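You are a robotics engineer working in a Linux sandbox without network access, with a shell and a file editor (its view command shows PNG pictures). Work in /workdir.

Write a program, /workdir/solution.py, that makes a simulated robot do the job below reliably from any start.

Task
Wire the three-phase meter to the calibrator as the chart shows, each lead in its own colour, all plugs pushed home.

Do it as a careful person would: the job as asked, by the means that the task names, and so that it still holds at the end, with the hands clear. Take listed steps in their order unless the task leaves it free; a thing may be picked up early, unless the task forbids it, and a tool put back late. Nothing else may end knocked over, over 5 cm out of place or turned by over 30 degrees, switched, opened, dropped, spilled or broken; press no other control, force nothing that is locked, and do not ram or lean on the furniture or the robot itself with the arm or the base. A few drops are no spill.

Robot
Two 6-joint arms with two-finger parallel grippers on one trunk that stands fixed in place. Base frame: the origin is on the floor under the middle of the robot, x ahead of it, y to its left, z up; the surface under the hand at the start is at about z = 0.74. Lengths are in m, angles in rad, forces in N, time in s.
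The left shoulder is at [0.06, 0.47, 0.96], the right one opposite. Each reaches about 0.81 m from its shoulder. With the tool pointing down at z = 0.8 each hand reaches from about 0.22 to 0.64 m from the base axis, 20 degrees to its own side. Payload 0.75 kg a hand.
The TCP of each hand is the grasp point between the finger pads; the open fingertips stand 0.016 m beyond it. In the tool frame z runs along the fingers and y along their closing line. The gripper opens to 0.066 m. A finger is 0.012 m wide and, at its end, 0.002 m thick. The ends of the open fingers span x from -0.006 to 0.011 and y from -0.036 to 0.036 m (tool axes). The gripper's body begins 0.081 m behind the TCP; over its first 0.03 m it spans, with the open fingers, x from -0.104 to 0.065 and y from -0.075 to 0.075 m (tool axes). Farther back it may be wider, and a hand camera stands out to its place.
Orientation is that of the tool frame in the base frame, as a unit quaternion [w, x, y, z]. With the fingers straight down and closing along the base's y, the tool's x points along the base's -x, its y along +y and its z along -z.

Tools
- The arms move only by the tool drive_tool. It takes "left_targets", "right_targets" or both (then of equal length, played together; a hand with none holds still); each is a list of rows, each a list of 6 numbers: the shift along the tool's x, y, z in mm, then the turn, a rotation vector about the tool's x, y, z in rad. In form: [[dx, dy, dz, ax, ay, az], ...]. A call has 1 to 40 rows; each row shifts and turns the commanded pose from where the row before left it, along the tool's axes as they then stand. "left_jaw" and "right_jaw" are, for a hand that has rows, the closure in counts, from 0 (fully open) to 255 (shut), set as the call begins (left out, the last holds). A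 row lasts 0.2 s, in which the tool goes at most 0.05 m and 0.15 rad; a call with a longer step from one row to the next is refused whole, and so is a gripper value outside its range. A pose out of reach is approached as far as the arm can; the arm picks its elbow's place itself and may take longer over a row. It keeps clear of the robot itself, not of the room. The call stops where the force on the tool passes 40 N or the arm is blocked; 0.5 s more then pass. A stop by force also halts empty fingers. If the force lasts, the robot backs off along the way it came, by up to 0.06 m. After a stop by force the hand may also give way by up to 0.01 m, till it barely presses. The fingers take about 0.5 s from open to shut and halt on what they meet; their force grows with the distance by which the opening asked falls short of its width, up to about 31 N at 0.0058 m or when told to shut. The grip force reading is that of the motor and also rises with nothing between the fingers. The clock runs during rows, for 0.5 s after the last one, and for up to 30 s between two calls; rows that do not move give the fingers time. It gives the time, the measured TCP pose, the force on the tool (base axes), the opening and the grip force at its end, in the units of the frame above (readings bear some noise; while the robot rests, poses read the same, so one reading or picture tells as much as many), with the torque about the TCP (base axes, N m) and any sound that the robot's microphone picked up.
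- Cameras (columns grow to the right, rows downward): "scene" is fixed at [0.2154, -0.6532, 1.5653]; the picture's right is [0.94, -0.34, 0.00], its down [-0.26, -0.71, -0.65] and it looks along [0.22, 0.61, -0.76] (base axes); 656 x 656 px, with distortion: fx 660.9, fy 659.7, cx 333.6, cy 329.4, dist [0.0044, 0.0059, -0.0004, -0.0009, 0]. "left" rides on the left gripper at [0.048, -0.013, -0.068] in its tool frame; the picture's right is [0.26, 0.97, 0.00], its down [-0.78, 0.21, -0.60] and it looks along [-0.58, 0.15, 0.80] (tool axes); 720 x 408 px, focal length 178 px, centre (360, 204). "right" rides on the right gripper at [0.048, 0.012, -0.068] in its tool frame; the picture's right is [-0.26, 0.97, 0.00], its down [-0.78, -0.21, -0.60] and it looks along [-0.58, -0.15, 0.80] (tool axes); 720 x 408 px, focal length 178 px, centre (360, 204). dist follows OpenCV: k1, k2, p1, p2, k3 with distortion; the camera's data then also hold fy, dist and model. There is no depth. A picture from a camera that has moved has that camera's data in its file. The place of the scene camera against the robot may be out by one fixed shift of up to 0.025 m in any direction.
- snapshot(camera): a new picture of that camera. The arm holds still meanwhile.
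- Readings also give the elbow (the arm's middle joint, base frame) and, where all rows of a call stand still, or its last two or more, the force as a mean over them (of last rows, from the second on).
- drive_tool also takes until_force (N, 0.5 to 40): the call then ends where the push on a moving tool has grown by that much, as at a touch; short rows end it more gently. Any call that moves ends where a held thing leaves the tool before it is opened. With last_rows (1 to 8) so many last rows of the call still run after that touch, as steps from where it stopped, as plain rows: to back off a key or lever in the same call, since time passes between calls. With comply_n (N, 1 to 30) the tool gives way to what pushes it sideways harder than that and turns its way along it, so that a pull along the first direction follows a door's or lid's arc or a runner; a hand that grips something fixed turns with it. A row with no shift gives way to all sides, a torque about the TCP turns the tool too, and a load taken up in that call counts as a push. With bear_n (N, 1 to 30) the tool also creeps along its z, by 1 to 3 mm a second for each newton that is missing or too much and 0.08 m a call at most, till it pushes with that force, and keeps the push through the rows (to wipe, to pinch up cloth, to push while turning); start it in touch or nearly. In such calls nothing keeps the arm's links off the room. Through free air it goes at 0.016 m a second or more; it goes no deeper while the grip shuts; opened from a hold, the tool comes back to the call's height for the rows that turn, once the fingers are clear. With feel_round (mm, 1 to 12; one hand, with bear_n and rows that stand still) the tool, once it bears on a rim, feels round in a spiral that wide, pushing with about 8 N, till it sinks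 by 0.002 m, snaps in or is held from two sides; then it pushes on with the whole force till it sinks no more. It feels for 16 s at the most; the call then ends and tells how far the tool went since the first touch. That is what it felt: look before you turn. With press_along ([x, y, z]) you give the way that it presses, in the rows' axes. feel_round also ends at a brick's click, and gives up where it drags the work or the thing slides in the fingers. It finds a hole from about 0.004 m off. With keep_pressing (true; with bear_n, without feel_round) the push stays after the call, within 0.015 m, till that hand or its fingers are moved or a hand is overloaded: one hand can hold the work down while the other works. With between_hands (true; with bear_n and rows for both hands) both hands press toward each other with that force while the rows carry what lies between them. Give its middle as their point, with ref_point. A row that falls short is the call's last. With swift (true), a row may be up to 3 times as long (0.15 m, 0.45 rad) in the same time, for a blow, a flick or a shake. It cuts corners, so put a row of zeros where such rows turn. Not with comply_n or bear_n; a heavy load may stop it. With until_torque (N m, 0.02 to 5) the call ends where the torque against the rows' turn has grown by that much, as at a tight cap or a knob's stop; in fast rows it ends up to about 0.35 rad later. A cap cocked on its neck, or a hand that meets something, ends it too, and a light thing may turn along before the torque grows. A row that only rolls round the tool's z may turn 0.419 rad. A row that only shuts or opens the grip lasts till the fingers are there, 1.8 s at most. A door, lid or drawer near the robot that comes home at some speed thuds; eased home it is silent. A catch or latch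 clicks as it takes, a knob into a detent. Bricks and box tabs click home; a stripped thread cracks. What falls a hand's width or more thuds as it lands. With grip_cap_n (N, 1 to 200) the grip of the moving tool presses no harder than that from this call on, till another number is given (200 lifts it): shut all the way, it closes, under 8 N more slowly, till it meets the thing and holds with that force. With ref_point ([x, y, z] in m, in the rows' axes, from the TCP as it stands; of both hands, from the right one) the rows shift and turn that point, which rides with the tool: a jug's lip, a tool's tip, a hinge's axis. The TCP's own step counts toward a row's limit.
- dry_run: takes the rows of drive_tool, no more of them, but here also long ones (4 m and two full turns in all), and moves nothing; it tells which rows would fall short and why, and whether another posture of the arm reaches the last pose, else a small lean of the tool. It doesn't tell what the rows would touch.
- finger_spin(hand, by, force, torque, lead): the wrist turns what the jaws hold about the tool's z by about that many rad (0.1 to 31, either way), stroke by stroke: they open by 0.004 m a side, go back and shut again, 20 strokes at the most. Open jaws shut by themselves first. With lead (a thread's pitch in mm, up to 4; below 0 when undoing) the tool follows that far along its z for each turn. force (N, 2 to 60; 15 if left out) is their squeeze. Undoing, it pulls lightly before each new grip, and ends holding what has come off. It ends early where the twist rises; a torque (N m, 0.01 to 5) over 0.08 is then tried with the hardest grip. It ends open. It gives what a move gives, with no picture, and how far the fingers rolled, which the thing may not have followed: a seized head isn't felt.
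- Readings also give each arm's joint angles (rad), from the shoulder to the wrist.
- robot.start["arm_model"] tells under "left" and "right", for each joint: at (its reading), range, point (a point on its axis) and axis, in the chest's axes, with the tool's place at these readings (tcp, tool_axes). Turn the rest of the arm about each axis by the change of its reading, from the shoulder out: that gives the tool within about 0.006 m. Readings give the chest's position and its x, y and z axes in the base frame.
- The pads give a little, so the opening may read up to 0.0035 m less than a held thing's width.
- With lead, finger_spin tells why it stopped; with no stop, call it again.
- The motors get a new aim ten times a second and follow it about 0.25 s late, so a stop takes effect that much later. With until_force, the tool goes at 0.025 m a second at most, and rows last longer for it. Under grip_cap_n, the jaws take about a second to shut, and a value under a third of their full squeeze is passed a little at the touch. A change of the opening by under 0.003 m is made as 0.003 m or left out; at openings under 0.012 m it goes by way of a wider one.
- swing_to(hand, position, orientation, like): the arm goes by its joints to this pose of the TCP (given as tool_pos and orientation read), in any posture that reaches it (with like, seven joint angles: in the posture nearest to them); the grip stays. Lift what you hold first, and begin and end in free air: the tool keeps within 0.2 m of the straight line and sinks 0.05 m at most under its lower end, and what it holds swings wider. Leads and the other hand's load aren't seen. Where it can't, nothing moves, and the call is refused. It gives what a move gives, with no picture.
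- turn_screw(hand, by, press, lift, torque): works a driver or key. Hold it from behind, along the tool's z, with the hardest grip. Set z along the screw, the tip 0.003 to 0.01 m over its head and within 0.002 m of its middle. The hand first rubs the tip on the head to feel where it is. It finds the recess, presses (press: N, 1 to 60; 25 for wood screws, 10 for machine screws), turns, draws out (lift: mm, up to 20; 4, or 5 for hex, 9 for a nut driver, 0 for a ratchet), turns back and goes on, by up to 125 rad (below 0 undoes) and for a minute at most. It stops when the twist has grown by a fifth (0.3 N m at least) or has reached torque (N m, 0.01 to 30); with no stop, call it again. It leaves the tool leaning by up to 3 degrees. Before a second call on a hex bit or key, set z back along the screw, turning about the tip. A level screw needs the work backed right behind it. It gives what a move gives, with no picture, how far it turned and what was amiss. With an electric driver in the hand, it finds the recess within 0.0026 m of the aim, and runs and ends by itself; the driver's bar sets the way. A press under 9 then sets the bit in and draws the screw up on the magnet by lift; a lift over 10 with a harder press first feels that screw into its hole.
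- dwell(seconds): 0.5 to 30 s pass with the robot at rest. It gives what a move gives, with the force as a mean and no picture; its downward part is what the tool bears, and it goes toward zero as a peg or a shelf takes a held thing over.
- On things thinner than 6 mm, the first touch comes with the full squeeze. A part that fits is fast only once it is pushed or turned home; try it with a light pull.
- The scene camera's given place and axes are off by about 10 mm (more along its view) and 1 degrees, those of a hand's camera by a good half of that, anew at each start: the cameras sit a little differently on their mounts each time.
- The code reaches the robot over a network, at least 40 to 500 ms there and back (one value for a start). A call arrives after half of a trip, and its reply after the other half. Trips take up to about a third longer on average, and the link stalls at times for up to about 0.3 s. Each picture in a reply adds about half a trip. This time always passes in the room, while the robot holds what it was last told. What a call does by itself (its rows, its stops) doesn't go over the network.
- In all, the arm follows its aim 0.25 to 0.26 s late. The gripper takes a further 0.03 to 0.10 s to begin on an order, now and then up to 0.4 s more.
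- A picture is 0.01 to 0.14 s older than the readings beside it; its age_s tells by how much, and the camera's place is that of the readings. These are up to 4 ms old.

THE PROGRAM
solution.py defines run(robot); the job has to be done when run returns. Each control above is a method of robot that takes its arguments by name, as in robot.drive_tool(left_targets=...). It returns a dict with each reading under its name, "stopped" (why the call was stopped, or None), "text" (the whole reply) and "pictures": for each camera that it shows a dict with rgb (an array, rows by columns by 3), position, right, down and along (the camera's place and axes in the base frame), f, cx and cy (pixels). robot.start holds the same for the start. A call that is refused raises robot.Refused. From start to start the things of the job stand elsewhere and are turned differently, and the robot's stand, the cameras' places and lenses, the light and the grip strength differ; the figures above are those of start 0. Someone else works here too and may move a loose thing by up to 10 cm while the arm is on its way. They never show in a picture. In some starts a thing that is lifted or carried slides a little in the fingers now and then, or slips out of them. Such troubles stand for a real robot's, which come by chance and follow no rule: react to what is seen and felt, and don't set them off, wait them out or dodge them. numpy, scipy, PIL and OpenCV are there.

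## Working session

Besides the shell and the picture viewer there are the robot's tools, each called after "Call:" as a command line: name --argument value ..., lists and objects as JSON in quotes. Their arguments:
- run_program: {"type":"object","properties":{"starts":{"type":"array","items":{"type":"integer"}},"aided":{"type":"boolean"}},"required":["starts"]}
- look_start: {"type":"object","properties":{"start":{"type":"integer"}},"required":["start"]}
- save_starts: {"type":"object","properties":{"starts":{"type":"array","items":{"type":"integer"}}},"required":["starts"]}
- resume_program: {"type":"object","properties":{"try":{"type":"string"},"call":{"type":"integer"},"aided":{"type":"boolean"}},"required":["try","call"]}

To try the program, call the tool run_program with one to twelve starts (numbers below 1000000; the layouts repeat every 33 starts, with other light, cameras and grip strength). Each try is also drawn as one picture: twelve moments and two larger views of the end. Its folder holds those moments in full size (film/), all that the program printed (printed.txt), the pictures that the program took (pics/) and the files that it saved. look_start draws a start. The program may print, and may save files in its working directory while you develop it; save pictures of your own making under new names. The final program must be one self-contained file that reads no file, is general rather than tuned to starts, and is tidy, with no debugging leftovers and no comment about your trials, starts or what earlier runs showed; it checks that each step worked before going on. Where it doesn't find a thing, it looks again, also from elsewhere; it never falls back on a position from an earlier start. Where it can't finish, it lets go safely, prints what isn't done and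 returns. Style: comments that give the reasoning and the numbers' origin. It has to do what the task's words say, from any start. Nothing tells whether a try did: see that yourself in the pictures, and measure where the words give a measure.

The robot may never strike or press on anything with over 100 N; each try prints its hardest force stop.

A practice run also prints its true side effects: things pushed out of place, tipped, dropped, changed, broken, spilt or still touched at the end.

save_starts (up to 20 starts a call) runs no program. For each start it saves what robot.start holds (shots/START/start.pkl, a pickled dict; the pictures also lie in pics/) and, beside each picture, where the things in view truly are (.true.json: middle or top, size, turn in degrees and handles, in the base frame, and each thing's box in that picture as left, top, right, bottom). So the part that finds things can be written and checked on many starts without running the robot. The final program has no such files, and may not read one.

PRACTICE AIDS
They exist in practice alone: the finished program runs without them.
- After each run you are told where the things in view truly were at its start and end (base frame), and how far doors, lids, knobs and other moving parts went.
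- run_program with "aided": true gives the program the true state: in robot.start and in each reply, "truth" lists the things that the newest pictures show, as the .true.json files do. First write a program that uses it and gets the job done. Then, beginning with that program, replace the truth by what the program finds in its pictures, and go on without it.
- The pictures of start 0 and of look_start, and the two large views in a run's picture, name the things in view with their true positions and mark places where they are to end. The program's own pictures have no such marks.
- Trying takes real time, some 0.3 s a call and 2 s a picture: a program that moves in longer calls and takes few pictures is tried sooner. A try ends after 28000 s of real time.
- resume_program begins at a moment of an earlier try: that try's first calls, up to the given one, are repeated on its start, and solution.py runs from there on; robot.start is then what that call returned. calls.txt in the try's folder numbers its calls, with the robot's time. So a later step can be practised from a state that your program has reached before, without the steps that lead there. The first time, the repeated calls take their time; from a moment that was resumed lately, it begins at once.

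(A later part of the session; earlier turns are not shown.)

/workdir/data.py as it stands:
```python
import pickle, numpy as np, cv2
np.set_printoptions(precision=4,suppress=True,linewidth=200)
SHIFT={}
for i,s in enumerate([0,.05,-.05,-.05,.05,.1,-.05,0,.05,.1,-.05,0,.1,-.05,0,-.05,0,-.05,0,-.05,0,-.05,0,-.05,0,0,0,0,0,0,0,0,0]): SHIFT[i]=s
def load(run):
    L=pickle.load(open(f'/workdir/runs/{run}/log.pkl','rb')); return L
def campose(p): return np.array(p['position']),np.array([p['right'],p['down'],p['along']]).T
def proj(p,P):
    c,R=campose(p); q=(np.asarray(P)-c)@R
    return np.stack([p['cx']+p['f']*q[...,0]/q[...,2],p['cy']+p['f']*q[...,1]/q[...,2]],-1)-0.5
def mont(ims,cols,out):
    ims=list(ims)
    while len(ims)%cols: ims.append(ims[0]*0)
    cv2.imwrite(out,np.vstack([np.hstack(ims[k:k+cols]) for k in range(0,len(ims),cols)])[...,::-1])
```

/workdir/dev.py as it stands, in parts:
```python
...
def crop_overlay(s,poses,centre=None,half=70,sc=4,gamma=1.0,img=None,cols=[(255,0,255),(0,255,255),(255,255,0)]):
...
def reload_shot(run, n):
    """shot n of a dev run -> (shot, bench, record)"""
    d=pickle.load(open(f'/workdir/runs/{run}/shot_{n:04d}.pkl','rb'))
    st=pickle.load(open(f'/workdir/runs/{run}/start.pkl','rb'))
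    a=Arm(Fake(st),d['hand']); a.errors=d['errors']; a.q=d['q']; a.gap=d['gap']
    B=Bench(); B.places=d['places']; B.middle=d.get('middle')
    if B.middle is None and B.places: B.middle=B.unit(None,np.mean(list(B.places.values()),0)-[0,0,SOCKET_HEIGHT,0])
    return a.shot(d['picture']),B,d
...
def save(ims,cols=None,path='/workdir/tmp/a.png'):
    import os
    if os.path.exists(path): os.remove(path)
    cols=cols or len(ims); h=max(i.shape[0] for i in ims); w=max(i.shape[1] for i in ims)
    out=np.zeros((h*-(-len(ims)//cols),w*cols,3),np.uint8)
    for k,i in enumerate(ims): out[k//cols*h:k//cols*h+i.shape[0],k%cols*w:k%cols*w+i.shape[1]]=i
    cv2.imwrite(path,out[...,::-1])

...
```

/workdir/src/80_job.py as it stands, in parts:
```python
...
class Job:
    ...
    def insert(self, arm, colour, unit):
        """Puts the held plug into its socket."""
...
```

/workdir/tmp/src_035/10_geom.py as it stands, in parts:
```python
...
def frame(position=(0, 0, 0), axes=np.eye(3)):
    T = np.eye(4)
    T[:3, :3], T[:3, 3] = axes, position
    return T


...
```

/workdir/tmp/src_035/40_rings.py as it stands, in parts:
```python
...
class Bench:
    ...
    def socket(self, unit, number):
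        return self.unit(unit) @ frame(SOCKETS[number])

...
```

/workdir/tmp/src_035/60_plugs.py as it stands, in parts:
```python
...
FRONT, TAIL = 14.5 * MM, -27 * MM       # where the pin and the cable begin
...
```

```bash
cd /workdir && cut -c1-230 runs/038_start1234/note.txt | tail -150
```

```text
113 230s judged yellow 0 True -0.001256
113 230s checkpoint
115 234s refind 1 [ 0.3   0.06 -0.   -0.14]
117 239s see yellow 0.9114 <473.1 -280.3 750.3 | 1.3 -1.8 -61.4>
119 242s locate 0.9424 <473.3 -280.8 750.8 | 1.4 -0.6 -61.2> 0.9602 <473.4 -281.9 752.9 | 0.5 -9.8 -62.6>
119 242s found yellow <473.3 -280.8 750.8 | 1.4 -0.6 -61.2>
119 242s step yellow 1 <473.3 -280.8 750.8 | 1.4 -0.6 -61.2> [0.27] right True
121 246s track 1 [0 2 3 4] [0.14 0.2  0.   2.7 ] [0.06 0.06 0.06 0.05]
121 246s ring yellow 1 0.9153
124 252s locate 0.8717 <473.2 -281.8 751.0 | -0.2 -1.0 -62.0> 0.8637 <473.5 -281.2 751.2 | 15.8 -9.2 -60.7>
124 252s close yellow <473.2 -281.8 751.0 | -0.2 -1.0 -62.0> <0.7 -0.6 0.2 | -1.1 -1.1 -0.9> 0.8171
124 252s cost 4.771e-16
128 260s down [ 1.7  -0.3  -0.89] [-1.9 -0.5  3.9] tilt/roll [-22.   0.]
129 262s shut 0.0119 <-1.0 0.0 14.4 | -0.0 -158.8 -0.0>
131 265s wary <462.6 -267.0 824.3 | 83.1 137.6 -16.7> [-1.11 -0.   29.25] [ 0.55 -0.11  2.12] [-0.5  0.  -2. ]
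132 266s wary <426.6 -267.0 824.3 | 83.1 137.6 -16.7> [-36.   0.  -0.] [-2.5  -0.31  0.06] [ 2.4  2.2 -1.4]
133 268s wary <420.5 -263.9 824.3 | 74.5 142.0 -15.0> [-6.09  3.06  0.  ] [-2.19 -0.03 -0.95] [ 2.6  1.7 -2.2]
134 269s wary <420.5 -260.2 824.3 | 63.9 146.5 -12.8> [-0.    3.68 -0.  ] [-1.8  -1.18 -0.96] [ 3.6  1.8 -1.7]
135 270s wary <420.5 -256.6 824.3 | 53.1 150.4 -10.7> [-0.    3.68 -0.  ] [-2.29 -0.55 -2.75] [ 2.8  1.7 -0.8]
136 272s wary <420.5 -252.9 824.3 | 42.1 153.5 -8.5> [-0.    3.68 -0.  ] [-2.12 -0.7  -3.39] [ 3.8  1.7 -1.8]
137 273s wary <420.5 -249.2 824.3 | 30.9 156.0 -6.2> [-0.    3.68 -0.  ] [-0.34 -1.45 -2.42] [ 2.2  2.2 -2.5]
138 274s wary <420.5 -245.5 824.3 | 19.6 157.7 -4.0> [-0.    3.68 -0.  ] [-1.2  -0.02 -2.02] [ 0.4  1.7 -1.8]
139 276s wary <420.5 -241.9 824.3 | 8.3 158.6 -1.7> [-0.    3.68  0.  ] [-1.88  0.97 -2.11] [ 1.9  3.  -0.8]
140 277s wary <420.6 -239.0 824.2 | -0.6 158.8 0.1> [ 0.1   2.85 -0.12] [-1.89  1.22 -1.91] [ 3.   2.4 -1.7]
141 278s wary <425.4 -239.0 818.4 | -0.6 158.8 0.1> [ 4.78 -0.01 -5.78] [-0.57  0.98 -1.39] [-2.2 -0.9  0. ]
142 278s   truth held [ 6.19 -2.12  3.66] -91 93 believed [-89.93  -0.24]
142 278s in hand yellow <2.7 -0.1 0.1 | 0.0 -1.1 0.2> 0.617 0.625 0.0119
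142 278s track 1 [0] [-0.03  0.45  0.    0.14] [0.02]
147 286s glide <-20.7 0.1 0.5 | -0.1 0.0 -0.0> [-2.1 -2.4 -0.1] tilt/roll [-20.05  -0.02]
148 289s enter <-9.3 -0.4 -0.6 | -0.3 0.5 0.3> [-8.97 -2.26  2.09]
149 292s push 8 <-3.0 -0.2 -1.4 | -0.6 1.1 -0.1> [-13.19  -0.47   8.96] False
150 296s push 11 <-1.8 -0.2 -1.3 | -0.6 1.1 -0.0> [-14.33  -0.08   6.42] False
151 299s TEXT ['heard: snap']
151 299s push 14 <3.5 -0.1 0.7 | -0.4 -0.1 -0.2> [-10.56   1.86   2.63] True
156 307s track 1 [0 2 4] [ 0.55 -0.37 -0.   -1.67] [0.06 0.06 0.03]
156 307s ring yellow 1 0.4649
156 307s examine yellow 1 <-0.5 -0.2 0.2 | 29.1 0.2 -0.7> 0.8286 empty False
156 307s judged yellow 1 True 0.0004703
156 307s checkpoint
156 307s checkpoint
159 315s see green 1 <551.1 151.8 750.7 | 0.9 0.6 0.7>
161 319s locate 0.9754 <551.1 151.6 751.0 | -0.0 -0.8 0.2> 0.9758 <551.0 151.5 751.3 | -0.4 -0.9 0.1>
161 319s see green 0.963 <551.3 123.3 750.8 | -3.3 0.4 0.1>
161 319s locate 0.9648 <551.3 123.3 751.0 | -0.1 -0.5 -0.0> 0.9474 <551.4 123.3 751.0 | -3.4 -0.1 -0.0>
161 319s found green <551.1 151.6 751.0 | -0.0 -0.8 0.2> <551.3 123.3 751.0 | -0.1 -0.5 -0.0>
161 319s step green 1 <551.3 123.3 751.0 | -0.1 -0.5 -0.0> [6.19, 16.43, 8.22, 2.46] left False
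165 329s spot <410.2 -90.0 750.8 | 0.0 0.0 -40.0> 7.005
168 335s locate 0.9602 <550.8 122.8 750.9 | -0.2 0.2 -0.1> 0.9216 <551.7 122.9 750.0 | -0.6 -0.0 -0.0>
168 335s close green <550.8 122.8 750.9 | -0.2 0.2 -0.1> <-0.4 -0.5 -0.1 | -0.1 0.8 -0.1> 0.95
168 335s cost 14.47
172 344s down [-0.02 -0.5  -0.13] [-3.8  3.1  0.9] tilt/roll [-21.5 -12. ]
173 346s shut 0.0119 <1.9 0.0 16.3 | -0.0 -157.6 -0.0>
175 349s wary <534.2 134.9 816.3 | -2.9 157.3 -16.3> [-0.    0.   19.21] [ 2.33 -0.98  2.85] [ 0.3 -0.2 -2.1]
176 351s wary <506.2 134.9 824.3 | -2.9 157.3 -16.3> [-27.99   0.     8.02] [-0.86  1.57 -0.82] [ 3.8 -2.3 -1.2]
177 352s wary <470.2 134.9 824.3 | -2.9 157.3 -16.3> [-36.  -0.   0.] [-1.73  0.98 -1.2 ] [ 2.9 -2.8 -1.7]
178 353s wary <434.2 134.9 824.3 | -2.9 157.3 -16.3> [-36.  -0.   0.] [-2.66  0.35 -2.17] [ 2.9 -2.3 -1.1]
179 355s wary <419.4 112.6 824.3 | 2.6 157.6 -17.4> [-14.83 -22.32  -0.  ] [ 0.37 -0.91 -1.69] [-2.4  3.2  0.9]
180 356s wary <417.5 76.6 824.3 | 11.6 157.7 -19.3> [ -1.9  -35.95   0.  ] [ 0.35 -0.44 -2.36] [-2.8  1.6  0.8]
181 357s wary <415.6 40.7 824.3 | 20.6 157.3 -21.0> [ -1.9  -35.95   0.  ] [-1.12 -1.13 -3.52] [-2.2  2.6  0.5]
182 358s wary <413.6 4.7 824.3 | 29.6 156.5 -22.7> [ -1.9  -35.95  -0.  ] [-0.58 -1.56 -0.49] [-2.7  3.6  0.8]
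183 360s wary <411.7 -31.2 824.3 | 38.6 155.2 -24.4> [ -1.9  -35.95  -0.  ] [-1.84 -3.36  1.1 ] [-3.   3.9 -0.1]
184 361s wary <409.8 -67.2 824.3 | 47.6 153.4 -26.0> [ -1.91 -35.95  -0.  ] [-0.63 -0.72  0.49] [-3.   3.8  0.8]
185 362s wary <408.9 -84.6 813.8 | 51.9 152.4 -26.8> [ -0.92 -17.43 -10.56] [-1.16 -1.73  1.21] [-2.4  2.8  0.7]
186 364s wary <408.9 -84.6 806.3 | 51.9 152.4 -26.8> [-0.   0.  -7.5] [-1.59 -0.61  2.09] [-1.8  1.7  0.5]
187 364s   truth held [ 7.73 -3.06  2.58] -130 90 believed [-130.15   -0.05]
187 364s in hand green <1.8 -0.1 -0.1 | 0.1 0.6 -0.2> 0.7419 0.75 0.0119
189 368s laid green <411.5 -90.2 753.8 | -11.3 3.9 -40.1> [-1.8  3.6  4.4]
192 374s checkpoint
194 378s see green 0.9643 <549.3 150.0 750.7 | 0.1 -0.2 21.2>
196 381s locate 0.9821 <549.4 150.0 750.9 | -0.6 -0.5 21.0> 0.9663 <549.3 149.8 751.3 | -8.7 -0.6 20.7>
199 389s see green 0.9821 <415.4 -90.4 750.6 | 2.5 -0.9 -47.9>
201 392s locate 0.9522 <415.3 -90.4 751.1 | 1.5 0.5 -47.5> 0.9827 <414.9 -90.4 752.1 | 8.3 -4.6 -48.0>
201 392s found green <549.4 150.0 750.9 | -0.6 -0.5 21.0> <415.3 -90.4 751.1 | 1.5 0.5 -47.5>
201 392s step green 0 <549.4 150.0 750.9 | -0.6 -0.5 21.0> [0.1, 16.23, 8.22, 4.46] left True
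204 403s track 0 [3 4 5] [-0.59 -0.14 -0.   -1.58] [0.07 0.12 0.06]
204 403s ring green 0 0.8952
207 409s locate 0.9374 <549.3 149.9 750.8 | -0.9 0.2 21.2> 0.9488 <549.6 149.6 750.2 | -8.1 1.1 20.5>
207 409s close green <549.3 149.9 750.8 | -0.9 0.2 21.2> <-0.1 -0.1 -0.1 | -0.2 0.8 0.1> 0.8861
207 409s cost 15.29
211 417s down [-0.87 -2.23 -0.3 ] [-3.4  3.4  1.5] tilt/roll [-21.5 -12. ]
212 419s shut 0.0119 <2.3 0.0 15.9 | -0.0 -157.5 -0.0>
214 422s wary <529.4 152.2 824.3 | -32.1 152.4 -10.3> [-0.12  0.   27.55] [-0.18 -0.73  3.15] [ 0.  -0.7 -2.5]
215 424s wary <493.4 152.2 824.3 | -32.1 152.4 -10.3> [-36.  -0.   0.] [-2.08  1.24 -0.51] [ 2.7 -3.  -1.1]
216 425s wary <457.4 152.2 824.3 | -32.1 152.4 -10.3> [-36.  -0.  -0.] [-2.72 -0.73 -2.1 ] [ 2.6 -2.4 -1.8]
217 426s wary <421.4 152.2 824.3 | -32.1 152.4 -10.3> [-36.  -0.  -0.] [-3.73  2.08 -3.52] [ 3.  -3.7 -1.2]
218 428s wary <419.9 117.7 824.3 | -27.9 153.2 -14.1> [ -1.43 -34.57  -0.  ] [-2.66  0.87 -2.17] [-2.4  2.1  0. ]
219 429s wary <419.9 81.7 824.3 | -23.4 153.8 -18.1> [ -0. -36.  -0.] [-1.04 -1.21 -1.42] [-2.6  3.1  0.6]
220 430s wary <419.9 45.7 824.3 | -19.0 154.2 -22.0> [ -0. -36.  -0.] [-1.41 -1.62 -0.49] [-3.1  2.7  0.3]
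221 432s wary <419.9 9.7 824.3 | -14.5 154.5 -25.9> [ -0. -36.  -0.] [-2.5  -0.89  1.1 ] [-1.8  2.8 -0.3]
222 433s wary <419.9 -26.3 824.3 | -9.9 154.5 -29.9> [ -0. -36.  -0.] [-0.6  -1.58  1.36] [-2.1  3.5  0.4]
223 434s wary <420.4 -53.8 824.0 | -6.5 154.4 -32.8> [  0.48 -27.41  -0.35] [-0.86 -2.46  1.05] [-2.2  3.4  0.6]
224 436s wary <426.5 -53.7 819.5 | -6.5 154.4 -32.8> [ 6.03  0.01 -4.46] [-1.34 -1.75  1.41] [-2.5  4.1  0.8]
225 436s   truth held [ 7.86 -1.88  2.32] -90 90 believed [-90.04   0.24]
225 436s in hand green <2.1 -0.1 -0.2 | 0.1 1.7 -0.1> 0.6667 0.7931 0.0119
230 444s glide <-20.7 -0.5 -0.3 | -23.9 -0.0 0.2> [-4.4  5.   0.6] tilt/roll [-21.92 -24.06]
231 446s enter <-11.5 -0.6 -0.5 | -23.9 0.2 0.0> [-10.5    7.48   1.75]
232 450s push 8 <-8.5 -2.3 -3.7 | -24.0 0.6 0.1> [-6.58 -2.92 -3.34] False
233 453s push 11 <-7.7 -2.6 -4.4 | -24.1 1.1 0.1> [-12.47  -0.38  -1.26] False
234 457s push 14 <-6.8 -2.5 -4.9 | -24.0 0.7 -0.0> [-14.79  -1.23  -0.87] False
235 460s push 17 <-6.0 -2.3 -4.9 | -24.2 0.6 -0.1> [-14.88  -3.03  -2.81] False
236 464s push 20 <-4.8 -2.7 -5.4 | -24.7 0.5 -0.1> [-17.58   0.71  -2.08] False
237 467s push 23 <-3.1 -3.1 -5.5 | -24.8 0.5 -0.0> [-15.55  -1.12  -5.81] False
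238 471s push 26 <-0.6 -3.4 -6.0 | -25.1 0.1 0.3> [-17.36   1.54  -6.68] False
239 474s push 29 <1.4 -3.8 -6.5 | -25.7 -0.7 0.1> [-16.08   0.87  -8.83] False
244 482s track 0 [3 5] [ 1.01 -0.83  0.    3.84] [0.01 0.07]
244 482s ring green 0 0.907
244 482s examine green 0 <2.9 -0.0 0.0 | 2.9 -0.3 0.4> 0.2281 empty True
246 485s track 0 [3 5] [0.68 0.11 0.   0.46] [0.11 0.13]
246 485s ring green 0 0.9201
246 485s examine green 0 <2.5 -0.1 0.0 | 3.0 -0.3 0.5> 0.2462 empty True
248 487s track 0 [3 5] [-0.48  0.02 -0.    0.54] [0.04 0.02]
248 487s ring green 0 0.9232
248 487s examine green 0 <3.0 0.0 0.0 | -27.5 -0.4 -0.3> 0.2642 empty True
248 487s TROUBLE the green plug isn't in its socket of the calibrator
248 487s Traceback (most recent call last):
  File "solution.py", line 1708, in attempt
    action(*args, **named)
    ~~~~~~^^^^^^^^^^^^^^^^
  File "solution.py", line 1671, in step
    self.insert(arm, colour, unit)
    ~~~~~~~~~~~^^^^^^^^^^^^^^^^^^^
  File "solution.py", line 1519, in insert
    if self.push(arm, colour, unit, hand, friction):
       ~~~~~~~~~^^^^^^^^^^^^^^^^^^^^^^^^^^^^^^^^^^^
  File "solution.py", line 1556, in push
    self.judge(colour, unit)
    ~~~~~~~~~~^^^^^^^^^^^^^^
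  File "solution.py", line 1438, in judge
    out, heard = self.examine(colour, unit), (colour, unit) in self.heard
                 ~~~~~~~~~~~~^^^^^^^^^^^^^^
  File "solution.py", line 1432, in examine
    raise Trouble(f"the {colour} plug isn't in its socket of the {UNITS[unit]}")
<run_path>.Trouble: the green plug isn't in its socket of the calibrator

During handling of the above exception, another exception occurred:

Traceback (most recent call last):
  File "solution.py", line 1881, in run
    job.wire(colour)
    ~~~~~~~~^^^^^^^^
  File "solution.py", line 1724, in wire
    if not (self.attempt(self.reseat, *proud[0]) if proud else self.attempt(self.step, colour)):
                                                               ~~~~~~~~~~~~^^^^^^^^^^^^^^^^^^^
  File "solution.py", line 1712, in attempt
    note("TROUBLE", trouble)
    ~~~~^^^^^^^^^^^^^^^^^^^^
  File "solution.py", line 1804, in note
    raise Enough
<run_path>.Enough
```

```bash
cd /workdir && cat v.py dev.py | head -80; ls runs/038_start1234 | head -100; cat runs/038_start1234/printed.txt | tail; head -60 runs/038_start1234/note.txt | cut -c1-250
```

```text
import sys
from dev import *
# usage: v.py run:n run:n ...   -> upright pictures
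ims=[]
for a in sys.argv[1:]:
    run,n=a.split(':'); ns=shots_of(run); n=min(ns,key=lambda k:abs(k-int(n)))
    s,B,d=reload_shot(run,n); im=s.rgb[::-1,::-1].astype(np.uint8).copy()
    cv2.putText(im,f"{run[-7:]}:{n}",(5,15),0,0.5,(255,0,255),1); ims.append(im)
save(ims,2)
import sys, glob, types, time
from data import *
S=types.ModuleType('S'); exec(compile(''.join(open(f).read() for f in sorted(glob.glob('/workdir/src/*.py'))),'/workdir/solution.py','exec'),S.__dict__)
S.note=lambda *a,**k: NOTES.append(a)
NOTES=[]
globals().update({k:v for k,v in S.__dict__.items() if not k.startswith('__')})
GAP={'f100':.0401,'f255':0.,'xfer':.0269,'far':.013,'near':.013,'pre':.0269,'pre2':.0269,'f150':.0269}
class Fake:
    def __init__(s,start): s.start=start
def survey(run):
    L=load(run); arms={h:Arm(Fake(L[0][2]),h) for h in HANDS}; shots={h:[] for h in HANDS}
    for n,c,r in L[1:]:
        a=arms[c]; a.gap=GAP.get(n,.066); s=a.shot(r['pictures'][c]); s.name=n; s.truth=r.get('truth'); shots[c].append(s)
    return arms,shots
def calibrated(run,names=('look2','look0','look1','cal','far','near','xfer'),verbose=False):
    arms,shots=survey(run); B=Bench()
    for h in ('right','left'):
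        a=arms[h]; B.fingers[a]=find_fingers(a,[s for s in shots[h] if s.name in('f100','look3','f150')])
        use=[s for n in names for s in shots[h] if s.name==n]
        for k,s in enumerate(use):
            s.locate()
            if k==0: assert B.discover(s)
            else: B.measure(s,12*MM if k<5 else 6*MM)
            if k<5 or k==len(use)-1: B.adjust()
        for s in use: s.locate(); B.measure(s,3*MM)
        R=B.adjust(); r=np.abs(np.concatenate([v for s,v in R.items() if s.arm is a])); f=B.fingers[a](a.mount())
        if verbose: print(run,h[0],len(r)//2,'med %.2f p90 %.2f'%(np.median(r),np.percentile(r,90)),'fing %.2f'%np.median(np.abs(f)),(a.errors*1000).round(1))
    for h in HANDS:
        for s in shots[h]: s.locate()
    return arms,shots,B
def cached(run):
    try: e,pl=pickle.load(open(f'/workdir/tmp/cal_{run}.pkl','rb'))
    except FileNotFoundError:
        arms,shots,B=calibrated(run); e,pl={h:arms[h].errors for h in HANDS},B.places; pickle.dump((e,pl),open(f'/workdir/tmp/cal_{run}.pkl','wb'))
    arms,shots=survey(run); B=Bench(); B.places=pl
    for h in HANDS:
        arms[h].errors=e[h]
        for s in shots[h]: s.locate()
    return arms,shots,B
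RUNS=[f'010_start{s}' for s in(1,3,5,13)]+[f'009_start{s}' for s in (1,3,5,7,13,20)]
PLUG_Y={'blue':(.311,.283),'red':(.255,.227),'green':(.199,.171),'yellow':(-.311,-.339),'white':(-.367,-.395),'black':(-.423,-.451)}
def true_plugs(B,col):
    """initial plugs in the calibrated frame (relative to the units)"""
    if col in('blue','red','green'): T,y0=B.unit(0),.0345
    else: T,y0=B.unit(1),-.1755
    return [T@frame([.0321,y-y0-.0006,-.0295]) for y in PLUG_Y[col]]
def crop_overlay(s,poses,centre=None,half=70,sc=4,gamma=1.0,img=None,cols=[(255,0,255),(0,255,255),(255,255,0)]):
    c=s.pixels((poses[0] if centre is None else centre)[:3,3]).round().astype(int)
    im=s.rgb if img is None else np.repeat(img[...,None],3,2)
    M=np.array([[sc,0,-(c[0]-half)*sc+(sc-1)/2],[0,sc,-(c[1]-half)*sc+(sc-1)/2]],float)
    im=cv2.warpAffine(im,M,(2*half*sc,2*half*sc),flags=cv2.INTER_CUBIC)
    im=(255*(im.clip(0,255)/255)**gamma).astype(np.uint8)
    for k,P in enumerate(poses):
        pts,n,_=s.outline([apply(P,q) for q in PLUG]+[apply(P,prism(15,30,2,2))],2.5)
        for uv,v in zip(s.pixels(pts)@M[:,:2].T+M[:,2],s.visible(pts)):
            if v: cv2.circle(im,(int(round(uv[0])),int(round(uv[1]))),1,cols[k%len(cols)],-1)
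    return im[::-1,::-1].copy()

def reload_shot(run, n):
    """shot n of a dev run -> (shot, bench, record)"""
    d=pickle.load(open(f'/workdir/runs/{run}/shot_{n:04d}.pkl','rb'))
    st=pickle.load(open(f'/workdir/runs/{run}/start.pkl','rb'))
    a=Arm(Fake(st),d['hand']); a.errors=d['errors']; a.q=d['q']; a.gap=d['gap']
    B=Bench(); B.places=d['places']; B.middle=d.get('middle')
    if B.middle is None and B.places: B.middle=B.unit(None,np.mean(list(B.places.values()),0)-[0,0,SOCKET_HEIGHT,0])
    return a.shot(d['picture']),B,d
def shots_of(run):
    return [int(f[-8:-4]) for f in sorted(glob.glob(f'/workdir/runs/{run}/shot_*.pkl'))]
def save(ims,cols=None,path='/workdir/tmp/a.png'):
    import os
    if os.path.exists(path): os.remove(path)
calls.txt
film
film.png
note.txt
pics
printed.txt
shot_0003.pkl
shot_0005.pkl
shot_0007.pkl
shot_0009.pkl
shot_0011.pkl
shot_0013.pkl
shot_0015.pkl
shot_0017.pkl
shot_0019.pkl
shot_0021.pkl
shot_0023.pkl
shot_0026.pkl
shot_0028.pkl
shot_0030.pkl
shot_0032.pkl
shot_0034.pkl
shot_0036.pkl
shot_0038.pkl
shot_0040.pkl
shot_0042.pkl
shot_0044.pkl
shot_0046.pkl
shot_0048.pkl
shot_0050.pkl
shot_0052.pkl
shot_0054.pkl
shot_0056.pkl
shot_0059.pkl
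shot_0061.pkl
shot_0063.pkl
shot_0065.pkl
shot_0067.pkl
shot_0069.pkl
shot_0071.pkl
shot_0074.pkl
shot_0099.pkl
shot_0113.pkl
shot_0115.pkl
shot_0117.pkl
shot_0119.pkl
shot_0121.pkl
shot_0124.pkl
shot_0142.pkl
shot_0156.pkl
shot_0159.pkl
shot_0161.pkl
shot_0163.pkl
shot_0165.pkl
shot_0168.pkl
shot_0187.pkl
shot_0194.pkl
shot_0196.pkl
shot_0199.pkl
shot_0201.pkl
shot_0204.pkl
shot_0207.pkl
shot_0225.pkl
shot_0244.pkl
shot_0246.pkl
shot_0248.pkl
solution.py
start.pkl
state_0061.pkl
state_0113.pkl
state_0156.pkl
state_0192.pkl
the green plug isn't in its socket of the calibrator
~~^^^^^^^^^^^^^^^^^^^
  File "solution.py", line 1712, in attempt
    note("TROUBLE", trouble)
    ~~~~^^^^^^^^^^^^^^^^^^^^
  File "solution.py", line 1804, in note
    raise Enough
<run_path>.Enough

5 8s fingers 0.9016
23 41s calibrated right 58 [0.09 0.22] [  0.34   7.01  -4.86 -14.57  26.08  36.83  -0.03   0.03  -0.01  -0.36   0.52  -1.41   3.36  -0.4   -8.08   2.68   1.03  10.65]
28 52s fingers 0.8783
46 85s calibrated left 42 [0.12 0.3 ] [ 24.3   13.8    3.8  -77.27   8.76  11.14  -1.01  -0.56   3.2   -0.15  -1.15   0.06  -0.41  -0.51  -6.2    1.25   7.86   1.64]
48 90s chart {'red': (0, 1), 'yellow': (1, 3), 'blue': (2, 4), 'black': (3, 0), 'green': (4, 5), 'white': (5, 2)}
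50 93s chart None
52 96s chart {'red': (0, 1), 'yellow': (1, 3), 'blue': (2, 4), 'black': (3, 0), 'green': (4, 5), 'white': (5, 2)}
61 112s order ['yellow', 'green', 'red', 'blue', 'white', 'black'] [2, 2, 2, 2, 2, 2]
61 112s checkpoint
63 137s refind 0 [ 0.14 -0.01 -0.   -1.86]
65 140s refind 1 [-2.46  2.44  0.   11.86]
67 144s see yellow 0.9636 <553.1 -386.3 750.6 | -1.5 0.2 -0.7>
69 147s locate 0.9738 <552.6 -386.0 751.4 | -0.2 -2.3 0.3> 0.885 <552.4 -386.0 752.3 | 73.5 -2.4 1.5>
69 147s see yellow 0.963 <553.1 -357.9 750.7 | 1.3 -0.0 0.0>
69 147s locate 0.9922 <553.1 -357.8 751.1 | 0.3 -1.0 0.3> 0.8616 <552.8 -357.5 751.5 | 34.5 -0.3 1.0>
69 147s found yellow <553.1 -357.8 751.1 | 0.3 -1.0 0.3> <552.6 -386.0 751.4 | -0.2 -2.3 0.3>
69 147s step yellow 0 <553.1 -357.8 751.1 | 0.3 -1.0 0.3> [0.43, 8.16, 14.4, 6.13] right True
71 156s track 0 [0 1 2] [ 0.1  -0.12  0.   -1.08] [0.1  0.07 0.02]
71 156s ring yellow 0 0.8793
74 163s locate 0.9615 <553.1 -357.8 750.8 | 0.5 -0.3 0.3> 0.7865 <552.8 -357.6 750.8 | 28.9 0.5 0.5>
74 163s close yellow <553.1 -357.8 750.8 | 0.5 -0.3 0.3> <-0.0 0.1 -0.2 | 0.2 0.7 -0.1> 0.9487
75 168s cost 33.11
79 175s down [-0.76  0.68  0.12] [-4.1 -0.1  2.7] tilt/roll [-13.69  12.  ]
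80 176s shut 0.0119 <2.5 0.0 14.5 | -0.0 -165.8 -0.0>
82 180s wary <534.4 -367.0 824.3 | 1.2 165.2 16.9> [-7.92 -0.   26.79] [-1.85  1.14  0.09] [ 3.7 -0.3 -2.3]
83 181s wary <498.4 -367.0 824.3 | 1.2 165.2 16.9> [-36.   0.   0.] [-1.5   1.12 -1.89] [ 3.3  1.1 -1.2]
84 182s wary <462.4 -367.0 824.3 | 1.2 165.2 16.9> [-36.  -0.   0.] [-1.64 -0.5  -1.46] [ 2.6  0.  -1. ]
85 184s wary <426.4 -367.0 824.3 | 1.2 165.2 16.9> [-36.  -0.  -0.] [-2.49  0.86 -2.85] [ 2.8 -0.5 -1.4]
86 185s wary <419.8 -337.6 824.3 | 1.4 165.0 18.2> [-6.61 29.39 -0.  ] [ 0.92 -0.86 -1.07] [-2.5 -0.7  1.6]
87 186s wary <419.8 -301.6 824.3 | 1.7 164.8 19.8> [ 0. 36.  0.] [ 0.82 -2.36 -2.02] [-1.8 -0.9 -0.3]
88 188s wary <419.8 -265.6 824.3 | 1.9 164.6 21.5> [ 0. 36.  0.] [-0.1  -1.94 -1.56] [-1.4 -1.5  0.8]
89 189s wary <419.8 -229.6 824.3 | 2.2 164.4 23.1> [ 0. 36.  0.] [-0.77 -1.81 -1.38] [-1.9 -2.   0.3]
90 190s wary <419.8 -193.6 824.3 | 2.4 164.2 24.7> [ 0. 36.  0.] [-0.36 -0.46 -1.7 ] [-2.2 -2.3  0. ]
91 192s wary <419.8 -157.6 824.3 | 2.7 163.9 26.3> [ 0. 36.  0.] [-0.31 -0.75 -1.74] [-1.6 -1.9 -0.2]
92 193s wary <419.8 -121.6 824.3 | 3.0 163.7 27.9> [-0. 36.  0.] [-1.07 -0.4  -0.87] [-1.6 -2.4  0. ]
93 194s wary <419.8 -85.6 824.3 | 3.2 163.4 29.5> [-0. 36.  0.] [-0.68 -0.77 -3.6 ] [-2.  -2.1  0.3]
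94 196s wary <419.8 -49.6 824.3 | 3.5 163.1 31.1> [-0. 36. -0.] [ 0.48  1.59 -1.76] [-2.8 -2.7  0.1]
95 197s wary <419.8 -13.6 824.3 | 3.7 162.8 32.7> [-0. 36. -0.] [-0.84  1.92 -0.88] [-3.  -2.4  0.4]
96 198s wary <419.8 22.4 824.3 | 4.0 162.5 34.3> [-0. 36. -0.] [-1.6   3.56  0.78] [-1.9 -4.5  0. ]
97 199s wary <426.9 29.1 820.0 | 4.0 162.4 34.6> [ 7.04  6.73 -4.34] [-2.09  1.8  -0.52] [-2.7 -4.2  1.1]
98 200s wary <429.0 29.1 818.7 | 4.0 162.4 34.6> [ 2.13 -0.01 -1.32] [-3.33  2.85 -0.22] [-2.3 -3.4  0.5]
99 200s   truth held [ 7.4  -2.32  3.07] -90 91 believed [-89.81   0.91]
99 200s in hand yellow <2.3 -0.0 -0.0 | -0.2 -0.0 0.2> 0.7419 0.7333 0.0119
104 209s glide <-20.1 0.5 0.5 | 24.0 0.2 -0.0> [-2.8 -4.9  0. ] tilt/roll [-12.85  24.17]
105 211s enter <-6.3 -0.0 1.0 | 24.0 -0.4 -0.1> [-7.18 -3.57  0.5 ]
106 215s push 8 <-2.7 0.8 -0.5 | 23.7 0.1 0.1> [-7.16  2.18  7.28] False
107 218s push 11 <-2.1 0.9 -0.5 | 23.6 0.1 -0.1> [-11.93   0.15   7.25] False
108 222s TEXT ['heard: snap']
108 222s push 14 <2.6 0.4 0.8 | 24.0 -0.5 -0.2> [-9.83  4.4   2.81] True
113 230s track 0 [0 2] [ 0.72  0.58  0.   -3.19] [0.11 0.05]
113 230s ring yellow 0 0.4136
113 230s examine yellow 0 <1.3 -0.4 0.0 | 14.7 -0.9 -0.7> 0.8548 empty False
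113 230s judged yellow 0 True -0.001256
113 230s checkpoint
115 234s refind 1 [ 0.3   0.06 -0.   -0.14]
117 239s see yellow 0.9114 <473.1 -280.3 750.3 | 1.3 -1.8 -61.4>
119 242s locate 0.9424 <473.3 -280.8 750.8 | 1.4 -0.6 -61.2> 0.9602 <473.4 -281.9 752.9 | 0.5 -9.8 -62.6>
119 242s found yellow <473.3 -280.8 750.8 | 1.4 -0.6 -61.2>
119 242s step yellow 1 <473.3 -280.8 750.8 | 1.4 -0.6 -61.2> [0.27] right True
121 246s track 1 [0 2 3 4] [0.14 0.2  0.   2.7 ] [0.06 0.06 0.06 0.05]
```

```bash
cd /workdir && cat > tmp/o1.py <<'EOF'
import sys; sys.path.insert(0,'/workdir')
from dev import *
run='038_start1234'
ims=[]
for n in (204,225,244,246):
    s,B,d=reload_shot(run,n)
    home=B.socket(0,4)@frame((-FRONT,0,0))
    poses=[home]+([s.hand@d['grip']] if d['held'] else [])
    im=crop_overlay(s,poses,centre=home,half=90,sc=4)
    ims.append(im)
    for t in d['truth'] or []:
        if 'green' in t['name']: print(n,t)
    print(n,B.places, home[:3,3])
save(ims,2)
EOF
OMP_NUM_THREADS=1 python tmp/o1.py
```

```text
204 {'name': 'green lead', 'centre': [0.395, 0.058, 0.751], 'corners': [[0.328, 0.023, 0.75], [0.402, -0.073, 0.756], [0.531, 0.138, 0.754], [0.345, 0.102, 0.75]], 'top_z': 0.756}
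204 {'name': 'green plug', 'centre': [0.422, -0.094, 0.755], 'size': [0.013, 0.013, 0.059], 'yaw': -138.0, 'tilt': 88, 'foot_top_z': [0.747, 0.762]}
204 {1: array([ 0.5214, -0.2223,  0.7803,  0.0055]), 0: array([ 0.5205, -0.012 ,  0.7803,  0.0007])} [ 0.5061 -0.06    0.7803]
225 {'name': 'green lead', 'centre': [0.324, -0.035, 0.756], 'corners': [[0.26, -0.003, 0.728], [0.394, -0.082, 0.755], [0.412, -0.06, 0.806], [0.273, 0.024, 0.722]], 'top_z': 0.806}
225 {'name': 'green plug', 'centre': [0.441, -0.06, 0.806], 'size': [0.013, 0.013, 0.059], 'yaw': -90.0, 'tilt': 90, 'foot_top_z': [0.797, 0.814]}
225 {'name': 'green plug', 'centre': [0.42, -0.097, 0.755], 'size': [0.013, 0.013, 0.059], 'yaw': -120.0, 'tilt': 89, 'foot_top_z': [0.748, 0.762]}
225 {1: array([ 0.5214, -0.2223,  0.7803,  0.0055]), 0: array([ 0.5199, -0.0122,  0.7803, -0.0009])} [ 0.5054 -0.0602  0.7803]
244 {'name': 'green lead', 'centre': [0.346, -0.048, 0.75], 'corners': [[0.282, -0.057, 0.744], [0.393, -0.096, 0.755], [0.466, -0.069, 0.754], [0.289, 0.013, 0.745]], 'top_z': 0.755}
244 {'name': 'green plug', 'centre': [0.495, -0.072, 0.755], 'size': [0.013, 0.013, 0.059], 'yaw': -95.0, 'tilt': 90, 'foot_top_z': [0.748, 0.761]}
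244 {'name': 'green plug', 'centre': [0.421, -0.101, 0.755], 'size': [0.013, 0.013, 0.059], 'yaw': -99.0, 'tilt': 89, 'foot_top_z': [0.748, 0.761]}
244 {1: array([ 0.5214, -0.2223,  0.7803,  0.0055]), 0: array([ 0.5199, -0.0122,  0.7803, -0.0009])} [ 0.5054 -0.0602  0.7803]
246 {'name': 'green lead', 'centre': [0.346, -0.048, 0.75], 'corners': [[0.282, -0.057, 0.744], [0.393, -0.096, 0.755], [0.466, -0.069, 0.754], [0.289, 0.013, 0.745]], 'top_z': 0.755}
246 {'name': 'green plug', 'centre': [0.495, -0.072, 0.755], 'size': [0.013, 0.013, 0.059], 'yaw': -95.0, 'tilt': 90, 'foot_top_z': [0.748, 0.761]}
246 {'name': 'green plug', 'centre': [0.421, -0.101, 0.755], 'size': [0.013, 0.013, 0.059], 'yaw': -99.0, 'tilt': 89, 'foot_top_z': [0.748, 0.761]}
246 {1: array([ 0.5214, -0.2223,  0.7803,  0.0055]), 0: array([ 0.521 , -0.013 ,  0.7803,  0.0029])} [ 0.5066 -0.061   0.7803]
```

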